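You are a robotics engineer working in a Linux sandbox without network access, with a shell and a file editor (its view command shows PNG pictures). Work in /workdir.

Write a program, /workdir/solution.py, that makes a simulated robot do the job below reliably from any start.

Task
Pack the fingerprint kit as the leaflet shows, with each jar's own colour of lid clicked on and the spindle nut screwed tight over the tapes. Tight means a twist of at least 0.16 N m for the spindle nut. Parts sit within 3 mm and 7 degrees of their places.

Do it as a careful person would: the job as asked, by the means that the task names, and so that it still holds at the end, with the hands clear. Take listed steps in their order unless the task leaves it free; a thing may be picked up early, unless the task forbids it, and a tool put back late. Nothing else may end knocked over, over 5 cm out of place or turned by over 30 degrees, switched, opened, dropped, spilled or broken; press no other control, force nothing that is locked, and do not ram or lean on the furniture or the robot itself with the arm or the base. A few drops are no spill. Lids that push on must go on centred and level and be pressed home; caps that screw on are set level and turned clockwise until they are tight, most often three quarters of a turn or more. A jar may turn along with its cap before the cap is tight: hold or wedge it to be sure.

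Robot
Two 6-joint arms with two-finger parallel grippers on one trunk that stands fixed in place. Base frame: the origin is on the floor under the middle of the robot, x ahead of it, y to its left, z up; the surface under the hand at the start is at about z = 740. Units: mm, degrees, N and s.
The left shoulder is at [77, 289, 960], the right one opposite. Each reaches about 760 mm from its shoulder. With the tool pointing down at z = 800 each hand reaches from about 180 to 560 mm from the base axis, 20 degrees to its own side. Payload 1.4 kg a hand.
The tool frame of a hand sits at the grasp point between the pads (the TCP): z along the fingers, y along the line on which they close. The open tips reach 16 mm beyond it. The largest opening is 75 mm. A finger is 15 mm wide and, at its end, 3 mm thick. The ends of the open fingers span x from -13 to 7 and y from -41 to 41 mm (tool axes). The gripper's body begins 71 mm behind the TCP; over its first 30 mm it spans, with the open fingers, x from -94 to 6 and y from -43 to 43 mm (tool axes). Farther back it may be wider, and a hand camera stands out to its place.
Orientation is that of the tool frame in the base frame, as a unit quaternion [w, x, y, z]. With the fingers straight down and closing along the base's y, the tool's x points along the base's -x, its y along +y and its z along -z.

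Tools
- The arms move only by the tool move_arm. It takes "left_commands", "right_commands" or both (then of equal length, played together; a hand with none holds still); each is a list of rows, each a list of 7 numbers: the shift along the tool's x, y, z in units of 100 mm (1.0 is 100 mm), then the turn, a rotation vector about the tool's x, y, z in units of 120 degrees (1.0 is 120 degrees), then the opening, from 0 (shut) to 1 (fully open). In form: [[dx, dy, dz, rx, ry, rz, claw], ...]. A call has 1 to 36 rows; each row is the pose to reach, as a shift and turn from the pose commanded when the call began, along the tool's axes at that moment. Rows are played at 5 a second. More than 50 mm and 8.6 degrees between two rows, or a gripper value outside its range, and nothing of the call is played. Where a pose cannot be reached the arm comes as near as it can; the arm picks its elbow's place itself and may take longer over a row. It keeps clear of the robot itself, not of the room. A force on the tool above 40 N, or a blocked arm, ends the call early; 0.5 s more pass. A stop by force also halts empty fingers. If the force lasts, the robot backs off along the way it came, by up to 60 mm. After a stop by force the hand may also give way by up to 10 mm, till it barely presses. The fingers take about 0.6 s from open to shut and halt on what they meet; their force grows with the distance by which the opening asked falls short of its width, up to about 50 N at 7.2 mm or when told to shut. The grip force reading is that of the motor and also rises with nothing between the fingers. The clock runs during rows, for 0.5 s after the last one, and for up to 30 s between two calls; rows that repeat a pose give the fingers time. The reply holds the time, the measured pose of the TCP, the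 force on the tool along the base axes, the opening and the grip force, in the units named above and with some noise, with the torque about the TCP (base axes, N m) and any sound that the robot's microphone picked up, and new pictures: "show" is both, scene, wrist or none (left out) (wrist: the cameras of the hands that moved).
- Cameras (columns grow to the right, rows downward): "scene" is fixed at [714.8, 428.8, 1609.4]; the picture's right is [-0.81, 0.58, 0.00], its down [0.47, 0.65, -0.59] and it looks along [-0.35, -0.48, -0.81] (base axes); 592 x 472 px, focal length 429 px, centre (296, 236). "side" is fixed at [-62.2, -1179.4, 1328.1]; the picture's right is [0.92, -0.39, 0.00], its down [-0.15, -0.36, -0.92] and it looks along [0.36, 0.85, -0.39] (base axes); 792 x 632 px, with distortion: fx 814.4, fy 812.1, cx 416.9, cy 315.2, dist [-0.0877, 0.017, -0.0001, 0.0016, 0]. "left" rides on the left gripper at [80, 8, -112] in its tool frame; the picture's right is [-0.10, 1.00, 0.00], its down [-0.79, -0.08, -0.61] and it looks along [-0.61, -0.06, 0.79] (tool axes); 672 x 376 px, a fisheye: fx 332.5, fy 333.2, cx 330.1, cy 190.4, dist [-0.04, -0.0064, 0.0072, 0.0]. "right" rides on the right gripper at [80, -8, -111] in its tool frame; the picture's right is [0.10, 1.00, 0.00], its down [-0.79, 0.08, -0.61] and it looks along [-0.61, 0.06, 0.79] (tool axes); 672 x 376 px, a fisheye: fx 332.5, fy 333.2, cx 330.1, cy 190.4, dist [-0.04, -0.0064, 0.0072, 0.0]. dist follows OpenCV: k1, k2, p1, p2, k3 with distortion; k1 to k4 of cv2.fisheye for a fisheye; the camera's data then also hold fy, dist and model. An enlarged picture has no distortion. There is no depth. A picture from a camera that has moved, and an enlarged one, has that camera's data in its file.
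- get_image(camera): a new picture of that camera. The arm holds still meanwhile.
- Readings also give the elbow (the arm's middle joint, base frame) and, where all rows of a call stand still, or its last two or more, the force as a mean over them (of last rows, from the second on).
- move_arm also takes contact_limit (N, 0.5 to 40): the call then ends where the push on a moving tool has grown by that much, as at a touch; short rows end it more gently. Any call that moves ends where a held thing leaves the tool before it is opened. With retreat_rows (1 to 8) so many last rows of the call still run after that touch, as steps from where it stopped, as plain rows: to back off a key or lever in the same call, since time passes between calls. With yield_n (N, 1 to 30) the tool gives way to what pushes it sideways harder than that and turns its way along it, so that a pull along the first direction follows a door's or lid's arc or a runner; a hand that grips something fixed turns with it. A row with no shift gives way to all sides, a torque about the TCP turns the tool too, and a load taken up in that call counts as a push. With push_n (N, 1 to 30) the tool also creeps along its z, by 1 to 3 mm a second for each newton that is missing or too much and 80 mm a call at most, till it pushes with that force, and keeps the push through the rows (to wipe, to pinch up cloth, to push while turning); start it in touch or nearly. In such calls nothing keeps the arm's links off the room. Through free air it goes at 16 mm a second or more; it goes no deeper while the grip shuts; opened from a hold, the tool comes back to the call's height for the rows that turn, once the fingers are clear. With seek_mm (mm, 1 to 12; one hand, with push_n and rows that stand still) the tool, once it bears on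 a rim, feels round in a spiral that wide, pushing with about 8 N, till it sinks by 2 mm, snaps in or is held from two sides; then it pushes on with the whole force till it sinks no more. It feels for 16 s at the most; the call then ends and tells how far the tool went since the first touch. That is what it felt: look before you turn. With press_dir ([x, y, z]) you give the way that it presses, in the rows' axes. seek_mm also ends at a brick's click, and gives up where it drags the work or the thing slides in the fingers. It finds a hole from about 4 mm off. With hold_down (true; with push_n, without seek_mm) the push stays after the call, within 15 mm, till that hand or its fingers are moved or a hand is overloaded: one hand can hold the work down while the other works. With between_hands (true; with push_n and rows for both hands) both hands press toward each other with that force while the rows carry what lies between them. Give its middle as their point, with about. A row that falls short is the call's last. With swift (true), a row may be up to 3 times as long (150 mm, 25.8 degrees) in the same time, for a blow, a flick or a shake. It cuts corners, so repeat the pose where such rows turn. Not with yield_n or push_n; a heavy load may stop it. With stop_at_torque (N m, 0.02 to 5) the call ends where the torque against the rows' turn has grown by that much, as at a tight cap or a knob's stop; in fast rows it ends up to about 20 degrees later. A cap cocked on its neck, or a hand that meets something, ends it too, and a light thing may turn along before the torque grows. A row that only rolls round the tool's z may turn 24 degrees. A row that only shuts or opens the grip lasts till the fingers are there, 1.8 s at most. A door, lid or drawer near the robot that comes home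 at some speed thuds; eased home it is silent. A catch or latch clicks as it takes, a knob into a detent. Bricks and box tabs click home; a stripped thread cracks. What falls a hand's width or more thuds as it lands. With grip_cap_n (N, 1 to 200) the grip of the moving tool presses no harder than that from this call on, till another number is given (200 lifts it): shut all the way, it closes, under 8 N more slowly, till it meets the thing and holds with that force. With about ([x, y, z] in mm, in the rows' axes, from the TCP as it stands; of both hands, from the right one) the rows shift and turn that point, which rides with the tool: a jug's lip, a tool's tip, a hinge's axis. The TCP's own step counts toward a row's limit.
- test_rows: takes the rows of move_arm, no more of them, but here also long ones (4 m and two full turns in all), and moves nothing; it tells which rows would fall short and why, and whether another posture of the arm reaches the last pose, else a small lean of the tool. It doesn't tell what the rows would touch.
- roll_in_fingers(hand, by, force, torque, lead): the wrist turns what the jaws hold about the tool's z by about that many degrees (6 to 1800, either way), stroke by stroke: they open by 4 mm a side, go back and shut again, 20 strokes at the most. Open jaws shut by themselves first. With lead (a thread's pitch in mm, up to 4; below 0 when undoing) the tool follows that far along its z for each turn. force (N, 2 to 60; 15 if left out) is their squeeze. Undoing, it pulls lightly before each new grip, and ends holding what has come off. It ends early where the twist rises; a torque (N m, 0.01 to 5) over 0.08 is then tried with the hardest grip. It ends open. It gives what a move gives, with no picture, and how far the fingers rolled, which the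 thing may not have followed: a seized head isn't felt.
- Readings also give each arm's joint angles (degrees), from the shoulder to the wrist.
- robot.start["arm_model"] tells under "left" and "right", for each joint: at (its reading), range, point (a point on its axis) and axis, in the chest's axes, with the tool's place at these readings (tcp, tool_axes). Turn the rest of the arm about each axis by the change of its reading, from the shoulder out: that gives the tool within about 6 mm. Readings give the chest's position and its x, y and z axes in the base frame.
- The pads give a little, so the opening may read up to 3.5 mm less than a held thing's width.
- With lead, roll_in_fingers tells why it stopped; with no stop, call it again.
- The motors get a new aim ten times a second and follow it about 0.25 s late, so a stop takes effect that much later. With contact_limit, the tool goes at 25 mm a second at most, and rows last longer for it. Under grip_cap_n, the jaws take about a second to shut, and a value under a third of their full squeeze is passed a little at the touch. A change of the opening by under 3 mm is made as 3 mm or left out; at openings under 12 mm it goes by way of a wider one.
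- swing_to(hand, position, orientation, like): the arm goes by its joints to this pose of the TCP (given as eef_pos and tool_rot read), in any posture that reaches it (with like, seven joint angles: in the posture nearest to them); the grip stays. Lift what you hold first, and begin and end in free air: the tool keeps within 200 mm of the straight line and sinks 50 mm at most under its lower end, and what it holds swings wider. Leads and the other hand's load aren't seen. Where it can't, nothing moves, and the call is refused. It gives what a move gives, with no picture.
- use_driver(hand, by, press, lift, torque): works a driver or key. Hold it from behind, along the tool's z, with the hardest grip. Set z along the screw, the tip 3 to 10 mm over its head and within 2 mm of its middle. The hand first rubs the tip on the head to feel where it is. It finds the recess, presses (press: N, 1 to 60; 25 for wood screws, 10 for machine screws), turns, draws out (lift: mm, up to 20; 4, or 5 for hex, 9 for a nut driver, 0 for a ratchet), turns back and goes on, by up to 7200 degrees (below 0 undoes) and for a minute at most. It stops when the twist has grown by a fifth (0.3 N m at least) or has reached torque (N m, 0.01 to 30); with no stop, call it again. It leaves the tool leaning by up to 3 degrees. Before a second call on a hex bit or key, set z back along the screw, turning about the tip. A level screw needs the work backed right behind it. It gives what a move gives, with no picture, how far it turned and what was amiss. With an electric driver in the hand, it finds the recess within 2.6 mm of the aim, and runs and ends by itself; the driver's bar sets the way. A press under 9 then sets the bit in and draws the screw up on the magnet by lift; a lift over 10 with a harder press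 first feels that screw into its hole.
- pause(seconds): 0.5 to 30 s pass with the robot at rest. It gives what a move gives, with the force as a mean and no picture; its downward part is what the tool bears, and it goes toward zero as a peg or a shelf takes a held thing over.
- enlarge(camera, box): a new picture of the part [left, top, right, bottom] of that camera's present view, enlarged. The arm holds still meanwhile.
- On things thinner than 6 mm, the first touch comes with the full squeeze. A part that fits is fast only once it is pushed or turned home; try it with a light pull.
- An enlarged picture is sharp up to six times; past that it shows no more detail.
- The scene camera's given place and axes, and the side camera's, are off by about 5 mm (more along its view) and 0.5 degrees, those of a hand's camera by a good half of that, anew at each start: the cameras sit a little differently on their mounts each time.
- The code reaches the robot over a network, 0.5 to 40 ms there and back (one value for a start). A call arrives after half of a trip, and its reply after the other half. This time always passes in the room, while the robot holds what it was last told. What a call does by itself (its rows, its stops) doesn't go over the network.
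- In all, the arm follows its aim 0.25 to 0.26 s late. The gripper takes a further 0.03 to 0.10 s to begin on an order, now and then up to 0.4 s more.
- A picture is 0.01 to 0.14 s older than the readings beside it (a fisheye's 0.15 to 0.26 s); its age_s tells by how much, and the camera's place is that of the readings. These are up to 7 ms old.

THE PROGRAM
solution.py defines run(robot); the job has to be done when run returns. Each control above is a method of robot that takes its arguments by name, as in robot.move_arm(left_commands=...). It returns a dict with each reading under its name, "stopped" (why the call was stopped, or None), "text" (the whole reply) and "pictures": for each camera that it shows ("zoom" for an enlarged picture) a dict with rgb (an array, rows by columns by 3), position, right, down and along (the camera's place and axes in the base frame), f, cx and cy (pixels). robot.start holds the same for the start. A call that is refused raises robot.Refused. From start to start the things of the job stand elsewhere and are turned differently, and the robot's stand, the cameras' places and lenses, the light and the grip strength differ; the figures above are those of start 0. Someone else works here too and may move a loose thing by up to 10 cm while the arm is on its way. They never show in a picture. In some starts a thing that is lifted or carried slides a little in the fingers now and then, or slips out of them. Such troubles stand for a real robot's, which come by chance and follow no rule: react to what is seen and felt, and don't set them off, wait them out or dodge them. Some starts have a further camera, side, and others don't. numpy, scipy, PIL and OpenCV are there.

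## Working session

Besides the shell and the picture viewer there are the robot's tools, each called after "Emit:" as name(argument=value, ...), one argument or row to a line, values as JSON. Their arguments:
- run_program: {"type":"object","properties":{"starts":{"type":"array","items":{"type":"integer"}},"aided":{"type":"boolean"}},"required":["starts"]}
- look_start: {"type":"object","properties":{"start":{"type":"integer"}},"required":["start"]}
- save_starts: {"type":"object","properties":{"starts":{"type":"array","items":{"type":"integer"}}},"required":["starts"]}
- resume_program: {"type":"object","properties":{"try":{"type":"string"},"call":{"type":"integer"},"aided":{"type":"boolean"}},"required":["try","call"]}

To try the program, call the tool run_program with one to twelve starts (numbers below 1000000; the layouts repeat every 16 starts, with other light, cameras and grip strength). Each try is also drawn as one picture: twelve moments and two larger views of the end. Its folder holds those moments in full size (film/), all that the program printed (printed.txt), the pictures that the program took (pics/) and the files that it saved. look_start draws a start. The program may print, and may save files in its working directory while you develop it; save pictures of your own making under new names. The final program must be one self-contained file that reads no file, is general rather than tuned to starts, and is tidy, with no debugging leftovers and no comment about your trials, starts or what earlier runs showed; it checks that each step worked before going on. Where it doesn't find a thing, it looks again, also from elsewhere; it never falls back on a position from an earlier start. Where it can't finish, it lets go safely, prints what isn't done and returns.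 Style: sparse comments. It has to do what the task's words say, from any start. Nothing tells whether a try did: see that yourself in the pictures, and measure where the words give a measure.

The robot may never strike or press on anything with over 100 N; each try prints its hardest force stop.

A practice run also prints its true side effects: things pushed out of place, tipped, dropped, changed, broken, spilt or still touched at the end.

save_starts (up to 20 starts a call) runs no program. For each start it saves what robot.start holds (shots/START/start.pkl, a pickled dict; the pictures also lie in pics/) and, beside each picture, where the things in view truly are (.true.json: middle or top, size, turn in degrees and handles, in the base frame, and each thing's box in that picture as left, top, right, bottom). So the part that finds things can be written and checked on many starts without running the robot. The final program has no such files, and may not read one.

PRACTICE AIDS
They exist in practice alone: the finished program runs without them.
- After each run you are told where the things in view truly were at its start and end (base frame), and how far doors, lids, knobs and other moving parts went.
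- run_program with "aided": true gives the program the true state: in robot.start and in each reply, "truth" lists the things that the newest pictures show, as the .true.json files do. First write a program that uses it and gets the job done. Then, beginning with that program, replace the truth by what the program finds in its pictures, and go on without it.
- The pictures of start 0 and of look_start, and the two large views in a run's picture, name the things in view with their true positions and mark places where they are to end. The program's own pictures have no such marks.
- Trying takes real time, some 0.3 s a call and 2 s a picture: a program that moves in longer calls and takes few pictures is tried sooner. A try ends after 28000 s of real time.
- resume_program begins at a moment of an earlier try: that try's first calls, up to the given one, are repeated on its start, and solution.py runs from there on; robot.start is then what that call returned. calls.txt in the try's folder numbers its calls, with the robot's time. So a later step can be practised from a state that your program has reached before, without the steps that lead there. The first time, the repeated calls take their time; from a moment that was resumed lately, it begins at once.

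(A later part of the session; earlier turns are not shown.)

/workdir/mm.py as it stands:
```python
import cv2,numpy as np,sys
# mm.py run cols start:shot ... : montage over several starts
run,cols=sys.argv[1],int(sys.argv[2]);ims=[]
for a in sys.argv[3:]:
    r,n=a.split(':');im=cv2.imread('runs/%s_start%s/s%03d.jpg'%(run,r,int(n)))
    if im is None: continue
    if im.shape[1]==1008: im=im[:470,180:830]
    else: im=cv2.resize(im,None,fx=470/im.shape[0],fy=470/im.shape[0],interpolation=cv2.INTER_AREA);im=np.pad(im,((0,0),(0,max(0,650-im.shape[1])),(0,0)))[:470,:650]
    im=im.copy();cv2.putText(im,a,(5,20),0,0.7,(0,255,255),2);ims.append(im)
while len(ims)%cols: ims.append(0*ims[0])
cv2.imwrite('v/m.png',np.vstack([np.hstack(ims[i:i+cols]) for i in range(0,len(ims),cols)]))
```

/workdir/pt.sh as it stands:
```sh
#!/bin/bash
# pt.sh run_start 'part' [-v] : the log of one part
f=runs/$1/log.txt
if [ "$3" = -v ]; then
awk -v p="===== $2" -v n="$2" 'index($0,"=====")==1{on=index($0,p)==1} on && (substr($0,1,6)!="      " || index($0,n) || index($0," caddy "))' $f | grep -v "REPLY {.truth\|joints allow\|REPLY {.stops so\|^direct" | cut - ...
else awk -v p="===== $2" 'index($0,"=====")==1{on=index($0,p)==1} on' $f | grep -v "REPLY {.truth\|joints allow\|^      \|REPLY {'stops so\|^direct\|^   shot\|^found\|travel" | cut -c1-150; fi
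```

```bash
cd /workdir && python3 mm.py 071 3 144:110 144:111 144:462 144:463 144:464 144:468 144:469 144:470 144:479 144:480 144:481 144:476 && python3 -c "
import cv2;im=cv2.imread('v/m.png');cv2.imwrite('v/m.png',cv2.resize(im,None,fx=0.75,fy=0.75,interpolation=cv2.INTER_AREA))"; ./pt.sh 069_start144 'white cards' | head -24
```

```text
===== white cards 59.81
plan white cards 4.71 right Grip(width=56, tips=44, heading=0) pitch -0.00 heading 59.90 site None q [ -6.41  28.12 109.93  37.13  90.06 -67.84]
    lower [-0.15 -0.33 -1.25] dq [-0.2   1.89  2.01 -3.57  0.    0.  ] err [ 0.07  0.04 -0.38  0.48 -0.06  0.38]
    lower [-0.04  0.02  0.02] dq [ 0.21  3.61  2.61 -6.05  0.    0.  ] err [-0.06  0.21 -0.32  0.37 -0.02  0.02]
  off [ 0.05  0.08 -0.02  0.17 -0.26 -0.08]
  gripped 55.70
  in hand [-0.19 -0.1   0.79 -0.05  0.19 -0.16] 55.70
  bring 5.71 [29.19 55.67 60.13 59.8  88.81 22.25]
    DOUBT caddy right share [0.9] [0.9] merit 17.42 20.36 [-4.99  0.28 -1.31 -0.15  0.64 -0.12]
    DOUBT white cards right share [0.94] [0.94] merit 19.53 23.16 [ 0.16 -0.5  -0.08 -0.13  0.03 -0.21]
    DOUBT white cards right+scene+side share [0.94 0.98 0.75] [0.94 0.98 0.74] merit 54.89 59.18 [ 0.16 -0.5  -0.08 -0.13  0.04 -0.2 ]
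  align [ 5.37 -1.33 49.13] 0.40 +- [0.07 0.12 0.12 0.18 0.1  0.11] force [-0.4 -1.3  1.7] cams 3
    lower [ 0.86 -0.27 -0.17] dq [ 0.55 -0.95  5.07 -3.64  0.    1.02] err [ 0.09  0.35 -0.52  0.6   0.04  0.27]
  align [-0.59 -1.06 33.55] 0.16 +- [0.18 0.09 0.26 0.15 0.14 0.11] force [-3.  -1.  -2.4] cams 1
    lower [ 0.41  0.23 -0.09] dq [ 0.1   1.    0.39 -1.13  0.    0.  ] err [-0.02  0.36 -0.66  0.54 -0.06 -0.27]
  crept 7 24.91 [ 0.52  0.23 13.58] force 2.80
  crept 7 13.58 [0.98 0.55 1.85] force 2.30
  seated white cards [ 0.47  0.48 -0.68] 1.13 caddy [381.38 -31.45 774.24]
===== white cards 118.65
  seated white cards [0.49 0.36 0.2 ] 0.06 caddy [382.08 -32.42 774.21]
```

View /workdir/v/m.png

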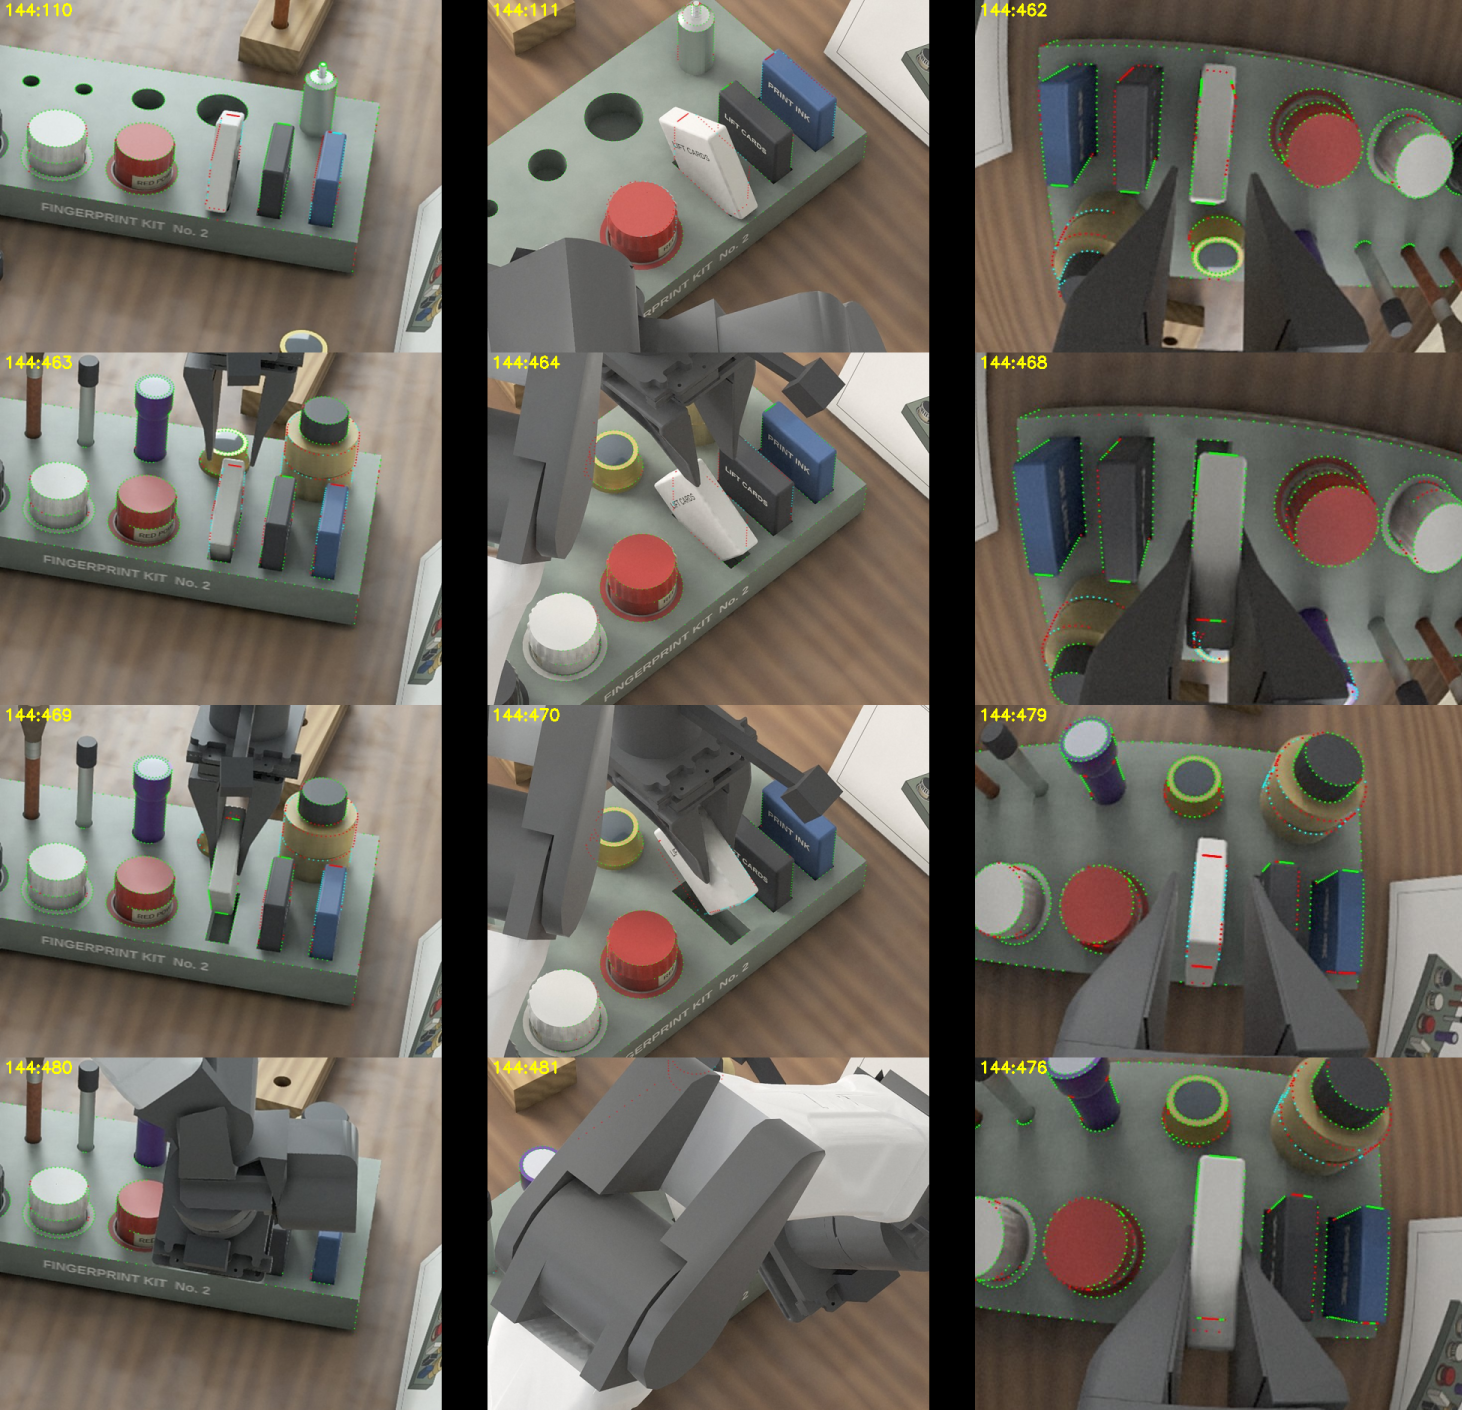

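```bash
cd /workdir && ls && wc -l src/*.py
```

```text
base.py
bench.py
cal1.pkl
cal2.py
cal3.py
calls.py
cam.py
det0.pkl
det8.pkl
drift.py
ed.py
ent.py
exp.py
exp_a.py
exp_cal.py
exp_deck.py
exp_drop.py
exp_fall.py
exp_fault.py
exp_nut.py
exp_nut2.py
exp_nut3.py
exp_nut4.py
exp_res.py
exp_servo.py
exp_swiv.py
fingerG.npy
fitprof.py
inhand.py
ins.sh
lay.py
lg.sh
lint.py
log.txt
mk.sh
mm.py
mont.py
mp.py
mz.py
off.py
offl.py
old
pics
pt.sh
rim.py
runs
sh.py
shots
slips.py
solution.py
src
st.py
start0
surv.py
t.py
t10.py
t11.py
t12.py
t13.py
t14.py
t15.py
t16.py
t17.py
t18.py
t19.py
t2.py
t20.py
t21.py
t22.py
t23.py
t24.py
t25.py
t26.py
t27.py
t28.py
t29.py
t3.py
t30.py
t31.py
t32.py
t33.py
t34.py
t35.py
t36.py
t37.py
t38.py
t39.py
t4.py
t40.py
t41.py
t42.py
t43.py
t44.py
t45.py
t46.py
t47.py
t48.py
t49.py
t5.py
t50.py
t51.py
t52.py
t53.py
t54.py
t55.py
t56.py
t57.py
t58.py
t59.py
t6.py
t60.py
t61.py
t62.py
t63.py
t64.py
t65.py
t66.py
t67.py
t68.py
t69.py
t7.py
t70.py
t71.py
t8.py
t9.py
v
   209 src/a_geom.py
   172 src/b_shapes.py
   176 src/c1_track.py
   113 src/c2_detect.py
   247 src/d_arm.py
   259 src/e_world.py
   208 src/f_survey.py
   189 src/g_plan.py
   387 src/h_job.py
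  1960 total
```

```bash
cd /workdir && cat src/h_job.py
```

```text
from g_plan import *
#MAIN


# ---------------------------------------------------------------- the job

CREEP = np.array([0.18, 0.07, 0.18, 0.05, 0.3, 0.05])
SLIDES = [(4 + abs(way) / 8, np.r_[way * Z, 0, 0, 0], [0.6, 0.2, 1.5, 0.2, 1, 0.2]) for way in (0, -4, -8, -12, -16, -20, 4, 8, 12)]
SWIVELS = [(4 + abs(angle) / 8, np.r_[0, 0, 0, angle * Y], [1.2, 0.2, 1.2, 0.3, 2 + abs(angle) / 15, 0.3])
           for size in (4, 9, 15, 22, 30, 40) for angle in (size, -size)]
SLIPS = SLIDES[:6] + [(6, 0, 10 * CREEP)] + [(cost + 3, *doubt) for cost, *doubt in SWIVELS]
KNOCKS = [(cost - 2, *doubt) for cost, *doubt in SLIDES] + [(4, 0, 10 * CREEP)] + SWIVELS
GRIPPED = [1, 0.4, 0.7, 0.7, 0.7, 0.7]
STUCK = [(7, np.r_[height * Z, 0, 0, 0], [1.2, 1.2, 2, 2.5, 2.5, 1.5]) for height in (6, 11, 16, 22)]
LEANS = [(4, np.r_[0, 0, 0, turn], [1, 1, 0.3, 2, 2, 0]) for turn in 6 * circle(6)]
PECKS = np.vstack([np.zeros((2, 3)), 1.6 * circle(5)])
TIGHT = 0.24


def centred(T, part):
    """A part's pose in the tool's frame, once the fingers have squared it up between them."""
    up = unit(T[:3, 2] * [1, 0, 1])
    side = unit(T[:3, 1] - up * (up @ T[:3, 1]))
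    if not part.is_round:
        side = max(Y, -Y, np.cross(up, Y), np.cross(Y, up), key=lambda way: way @ T[:3, 1])
    return pose(T[:3, 3] * [1, 0, 1], np.c_[np.cross(side, up), side, up])


class Packer(Planner):
    unsure = True  # whether the table has to be looked over before the next step
    way, setbacks = None, 0  # the plan for the part in hand, and how often it was tried

    def reach_for(self, part, plan):
        """Brings the open fingers around a part, looking twice on the way down."""
        arm = plan.arm
        target = lambda height: raised(part.pose @ plan.grasp, height)
        for other in self.arms:
            if other is not arm:
                self.park(other)
        lift = hover_height(part, plan.grip)
        self.travel(arm, target(lift), min(OPEN, plan.grip.width + SPARE))
        turn, lean = 0 if part.is_round and not part.lies else 5, 1 if part.kind.foot else 0
        near = [(4, 0, [5, 5, 0, 0, 0, turn])] + LEANS * part.is_slim
        far = [] if part.done else [(6, 0, [10, 10, lean / 3, lean, lean, turn])]
        for height, tolerance, doubts in ((lift - 20, np.inf, near + far), (0, 1.5, near)):
            if not self.confirm(part, doubts, arm) and not part.done:
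                part.deny('it is not where it was seen')
            arm.lower(target(height), PAD, tolerance)

    def grips(self, plan, force):
        plan.arm.squeeze(force)
        log('  gripped', plan.arm.width)  #DBG
        return -3.8 < plan.arm.width - plan.grip.width < 4

    def take(self, part, plan):
        arm, before, part.proven = plan.arm, (self.belief.mean.copy(), self.belief.cov.copy()), False
        try:
            self.reach_for(part, plan)
            log('  off', to_twist(inverse(part.pose @ plan.grasp) @ arm.pose))  #DBG
            if not self.grips(plan, part.kind.squeeze):
                part.deny('the fingers did not close on it')
        except Failure:
            self.belief.mean, self.belief.cov = before  # the looks may have fitted the wrong edges
            raise
        part.origin = part.pose
        part.put(arm.pose @ centred(inverse(arm.pose) @ part.pose, part), GRIPPED, arm)
        arm.load = part
        arm.rise(30)
        self.check_load(arm)
        log('  in hand', to_twist(plan.grasp @ part.local(self.belief.mean)), arm.width)  #DBG

    def check_load(self, arm, knocked=False):
        """Measures how the part sits in the fingers."""
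        part = arm.load
        if arm.width < 6:
            raise Failure('it has slipped out of the fingers')
        self.belief.loosen(part.block, CREEP)
        doubts = [(2, -self.belief.mean[part.block], GRIPPED), *(KNOCKS if knocked else SLIPS)]
        return self.examine(part, doubts, arm, thorough=knocked)

    def holds_well(self, plan):
        part = plan.arm.load
        slid = -(plan.grasp @ part.local(self.belief.mean))[2, 3]
        return slid < 0.6 * (2 * part.middle[2] - plan.grip.tips)

    def holding(self, arm, T):
        """The tool pose that puts the held part at this pose."""
        return T @ inverse(arm.load.local(self.belief.mean))

    def foot(self, arm):
        return arm.load.local(self.belief.mean)[:3, 3]

    def offset(self, part):
        return (inverse(self.seat(part)) @ part.pose)[:3, 3]

    def clears(self, arm, poses):
        """Whether the hand's body and camera keep off everything at these poses."""
        gaps, far = self.gaps(arm, poses, hand_spheres(arm.side, arm.width), Solids(self.obstacles(arm, arm.load)))
        return ((gaps > 1) | (far < 110)).all(-1)

    def best_turn(self, arm, T, entry):
        """How the held part is best turned to go in at this pose; None if the hand can't take it there."""
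        turns, obstacles = spin(Z, np.arange(0, 360, 6.0 if arm.load.is_round else 180)), self.obstacles(arm, arm.load)
        poses = self.holding(arm, T @ turns)
        for spare in (1, 4, 8):
            costs = self.rate(arm, raised(poses, spare), arm.width + SPARE, entry + 25, obstacles)
            costs[~self.clears(arm, poses)] = np.inf
            if np.isfinite(costs.min()):
                return turns[costs.argmin()]
        return None

    def bring(self, arm, seat, entry):
        """Carries the held part to over a seat; returns the tool's pose by the part's height over that seat."""
        turn = self.best_turn(arm, seat(), entry)
        if turn is None:
            raise Failure('its place is out of reach')
        target = lambda height: self.holding(arm, raised(seat() @ turn, height))
        log('  bring', heading_of(target(0)), arm.solve(target(0)))  #DBG
        self.travel(arm, target(entry + 26 + 12 * (arm.load.kind.shape is TAPE)))
        return target

    def release(self, plan, rest, parent=None):
        """Lets go of the held part where it comes to rest, turned as it is."""
        arm, part = plan.arm, plan.arm.load
        rest = rest @ spin(Z, yaw_of(inverse(rest) @ part.pose))
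        arm.open(arm.width + SPARE)
        arm.load = None
        part.put(rest, SEATED, parent)
        arm.rise(hover_height(part, plan.grip))

    def set_down(self, plan):
        arm, part = plan.arm, plan.arm.load
        entry = DEPTH if plan.site[2, 3] > TABLE + 3 else 0
        target = self.bring(arm, lambda: plan.site, entry)
        for height in (entry + 10, -1):
            self.check_load(arm)
            arm.slide(target(height), self.foot(arm), step=6)
        self.release(plan, pose([*part.pose[:2, 3], plan.site[2, 3]], plan.site[:3, :3]))
        part.stand(part.pose, 1.5)
        if not self.confirm(part, [(4, 0, [4, 4, 0, 0, 0, 0])], arm):
            part.deny('it did not stay where it was put')

    def check_decks(self, fits):
        if any(fit.amiss for fit in fits) and not any(fit.size >= 20 and fit.share > 0.58 for fit in fits):
            raise Failure('the caddy is not where it was seen')

    def align(self, arm, knocked):
        """Looks at the held part over the caddy, with the fixed cameras too where the hand's own leaves doubt."""
        part = arm.load
        fits, decks = self.check_load(arm, knocked)
        if not fits[0].good: log('  NOT SEEN in hand')  #DBG
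        spread = np.diag(self.belief.predict(lambda x: inverse(self.caddy.locate(x)) @ part.locate(x))[1])
        log('  align', self.offset(part), lean_of(part.pose), '+-', np.sqrt(spread), 'force', arm.force, 'cams', len(fits))  #DBG
        if len(self.truth): log('  truth', [(t['name'], t['centre'], t['tilt']) for t in self.truth if 'caddy' in t['name'] or norm(np.array(t['centre'])[:2] - part.pose[:2, 3]) < 15], 'believed', locus(part.pose, part.shape.spheres[:, 2].max() / 2 * Z), self.caddy.pose[:3, 3])  #DBG
        if len(fits) == 1 and (spread[:2].sum() > 0.25 or not decks[0].good):
            decks += self.examine(part, [])[1]
            log('  watched', self.offset(part), lean_of(part.pose))  #DBG
        self.check_decks(decks)

    def sinks(self, arm):
        """Lets the held part creep into its seat, short of the bottom, where it would swivel; returns whether it went in."""
        part, entry = arm.load, arm.load.kind.entry
        floor, rows = entry - 4 if part.kind in (LIDS, NUTS) else 4.5, 7
        for force, ceiling in ((4, entry - 2), (4, entry - 4), (4, entry - 4), (7, 10)):
            before = self.offset(part)[2]
            arm.creep(rows, force)
            log('  crept', rows, before, self.offset(part), 'force', arm.force[2])  #DBG
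            if part.kind is NUTS and self.offset(part)[2] > floor:
                arm.creep(4, 8, seek_mm=4)
                log('  sought', self.offset(part))  #DBG
            *aside, height = self.offset(part)
            if height > ceiling or norm(aside) > (4 if height > entry - 8 else 8) or arm.width < 6:
                return False
            if height < floor:
                break
            rows = int((height - floor + 1) / np.clip((before - height) / rows, 1.4, 3.2)) + 1
        return True

    def enter(self, arm, target):
        """Lowers the held part into its seat, trying all around where it lands on the rim."""
        entry = arm.load.kind.entry
        for peck, aside in enumerate(pose(self.setbacks * PECKS)):
            for height, tolerance, knocked in ((entry + 13, np.inf, peck > 0), (entry + 3, 1.2, False)):
                self.align(arm, knocked)
                if not self.clears(arm, target(0)):
                    raise Failure('it has swivelled too far in the fingers')
                arm.lower(aside @ target(height), self.foot(arm), tolerance)
            inside = self.sinks(arm)
            arm.sync()
            if inside or 'snap' in arm.heard:
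                return
            log('  RIM')  #DBG
            arm.slide(target(entry + 24))
        raise Failure('it does not go in')

    def press(self, arm):
        rest = arm.aim
        for force in (14, 22, 29, 35):
            if 'snap' not in arm.heard:
                arm.bear(-force * Z, point=self.foot(arm), rows=3, hold=2)
                log('  press', force, self.offset(arm.load), lean_of(arm.load.pose), arm.force, arm.torque)  #DBG
        arm.send(np.linspace(arm.aim, rest, 4)[1:], hold=2)
        if 'snap' not in arm.heard:
            raise Failure('it did not click')

    def start_thread(self, arm, target):
        seat = self.seat(arm.load)
        poses = seat @ spin(-Z, np.arange(0, 91, 5.0)) @ inverse(seat) @ target(self.offset(arm.load)[2] - 1)
        usable = np.isfinite(self.rate(arm, poses, arm.width + SPARE, 30, self.obstacles(arm, arm.load))).cumprod().sum()
        log('  first stroke', 5 * usable - 5)  #DBG
        if usable > 1:
            arm.twist(poses[:usable], TIGHT)

    def insert(self, plan):
        arm, part = plan.arm, plan.arm.load
        target, arm.heard = self.bring(arm, lambda: self.seat(part), part.kind.entry), ''
        try:
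            self.enter(arm, target)
            if part.kind is LIDS:
                self.press(arm)
            elif part.kind is NUTS:
                self.start_thread(arm, target)
        except (Failure, self.robot.Refused):
            if not (part.kind is LIDS and 'snap' in arm.heard):
                raise
        self.release(plan, raised(self.seat(part), self.offset(part)[2] * (part.kind is NUTS)), self.caddy)
        part.done = True
        if part.kind is NUTS:
            self.belief.loosen(part.block, [0, 0, 1.5, 0, 0, 0])
        if part.kind is not LIDS:
            self.inspect(part, arm)

    def inspect(self, part, arm=None):
        """Makes sure that a packed part sits in its place."""
        part.done = False
        if not self.confirm(part, STUCK * bool(arm) + LEANS * part.is_slim, arm):
            part.deny('it did not stay in its place')
        T = inverse(self.seat(part)) @ part.pose
        *aside, height = locus(T, part.middle) - part.middle
        log('  seated', part.name, np.r_[aside, height], lean_of(T), 'caddy', self.caddy.pose[:3, 3])  #DBG
        part.done = bool(norm(aside) < 2.7 and height < (12 if part.kind is NUTS else 3.5) and lean_of(T) < 6)
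        part.proven = part.done and (part.proven or bool(arm))
        if not part.done:
            raise Failure('it does not sit right')

    def tighten(self, nut):
        """Turns the nut clockwise, stroke by stroke, till it is down and its torque stops the hand twice."""
        plan, sweep = self.plan_strokes(nut)
        arm, stops, low = plan.arm, 0, False
        self.reach_for(nut, plan)
        if norm(self.offset(nut)[:2]) > 4 or lean_of(nut.pose) > 8:
            nut.done = False
            raise Failure('it has come off its thread')
        grasp = spin(Z, yaw_of(inverse(self.seat(nut)) @ nut.pose)) @ plan.grasp
        tool = lambda angles: raised(self.seat(nut), self.offset(nut)[2] - 0.5) @ spin(-Z, angles) @ grasp
        for _ in range(int(3000 / sweep) + 4):
            low = low or self.offset(nut)[2] < 1
            if not self.grips(plan, 50 if low else 20):
                raise Failure('the fingers did not close on it')
            stopped = arm.twist(tool(np.linspace(0, sweep, int(sweep / (2.5 if low else 7)) + 2)[1:]), TIGHT)
            log('  stroke', self.offset(nut), 'head', heading_of(arm.pose), 'T', arm.torque, 'w', arm.width, arm.heard)  #DBG
            stops = stops + 1 if stopped else 0
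            arm.open(plan.grip.width + SPARE)
            if stops >= (2 if low else 4):
                break
            turned = sweep / 2 + wrap(heading_of(tool(sweep / 2)) - heading_of(arm.pose))
            arm.follow(arm.solve(tool(np.linspace(turned, 0, 12)[1:])), hold=1)
            self.belief.loosen(nut.block, [0, 0, 0.4, 0, 0, 0])
            self.check_decks(self.examine(nut, [] if low else [(4, 0, [2, 2, 3, 3, 3, 0])], arm)[1])
        arm.rise(hover_height(nut, plan.grip))
        if not (low and stops >= 2):
            raise Failure('it does not screw down tight')
        return True

    @property
    def carrier(self):
        return next((arm for arm in self.arms if arm.load), None)

    def withdraw(self, arm):
        arm.sync()
        if arm.load:
            arm.squeeze(arm.load.kind.squeeze)
            if arm.width < 6:
                arm.load.lose()
                arm.load = None
        if arm.pose[2, 3] < 925:
            if not arm.load:
                arm.open(max(arm.opening, arm.width + SPARE))
            arm.rise(60)

    def take_stock(self):
        for arm in self.arms:
            self.withdraw(arm)
        if self.carrier:
            self.check_caddy(self.fixed_shots() + [(self.carrier, self.snap(self.carrier))])
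        else:
            self.survey()
        self.unsure = False

    def attempt(self, step, part, tries):
        """Repeats a step till it says that it is done, and takes stock after each failure."""
        for arm in self.arms:
            arm.snags.clear()
        for _ in range(tries):
            try:
                if self.unsure:
                    self.take_stock()
                self.venture = None
                if step(part):
                    return True
            except (Failure, ValueError, self.robot.Refused) as failure:
                log('FAILURE', part.name, failure, __import__('traceback').format_exc() if isinstance(failure, ValueError) else '')  #DBG
                self.dump()  #DBG
                print(f'{part.name}: {failure}')
                self.unsure = True
                if self.venture:
                    self.venture[0].snags.append(self.venture[1])
        return False

    def put_back(self, part):
        """Sets the held part down where it came from or elsewhere; failing that, with the hand as it took it."""
        arm = self.carrier
        if arm:
            self.setbacks += 1
            sites = [T for T in (part.origin, *self.free_sites(part)) if self.best_turn(arm, T, DEPTH) is not None]
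            if sites and self.setbacks < 7:
                self.set_down(self.way._replace(site=sites[max(self.setbacks - 3, 0) % len(sites)]))
            else:
                self.travel(arm, raised(part.origin @ self.way.grasp, 40))
                self.let_go(part)
        return True

    def let_go(self, part):
        """Lowers the held part gently onto whatever is below it."""
        arm, self.unsure = self.carrier, True
        if arm:
            for _ in range(4):
                arm.creep(30, 3)
            arm.open(arm.width + SPARE)
            part.lose()
            arm.load = None
        return True

    def pack(self, part):
        """Moves a part to its seat or to a site on the way; after two failures, or if it hangs by its edge, it is put back."""
        if not part.known:
            raise Failure('it is not to be seen')
        if not (part.done or self.carrier):
            self.way, self.setbacks = self.plan(part), 0
            self.take(part, self.way)
        if self.carrier and self.setbacks < 2 and self.holds_well(self.way):
            self.setbacks += 1
            (self.insert if self.way.site is None else self.set_down)(self.way)
        self.put_back(part)
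        return part.done and (part.kind is not NUTS or self.tighten(part))

    def recheck(self, part):
        for arm in self.arms:
            self.park(arm)
        self.inspect(part)
        return True

    def work(self):
        """Packs all parts in order, then checks those that stand loose once more; returns what is left undone."""
        undone, parts = [], list(self.parts.values())
        for part in parts + [part for part in parts if part.shape not in (JAR, LID, TAPE, NUT)]:
            log('=====', part.name, time.process_time()); self.dump() if self.caddy.known else 0  #DBG
            if part.name in undone or part.done and self.attempt(self.recheck, part, 1):
                continue
            if part.support in undone or not self.attempt(self.pack, part, 12):
                undone.append(part.name)
                if self.carrier and not self.attempt(self.put_back, part, 4) and not self.attempt(self.let_go, part, 3):
                    break
        return [part.name for part in parts if part.name in undone or not part.done]


def run(robot):
    packer = Packer(robot)
    undone = packer.work()
    for arm in packer.arms:
        try:
            packer.withdraw(arm)
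            if not arm.load:
                packer.park(arm)
        except (Failure, ValueError, robot.Refused) as failure:
            print(f'{arm.name} hand: {failure}')
    print('Not done: ' + ', '.join(undone) if undone else 'The kit is packed.')
```

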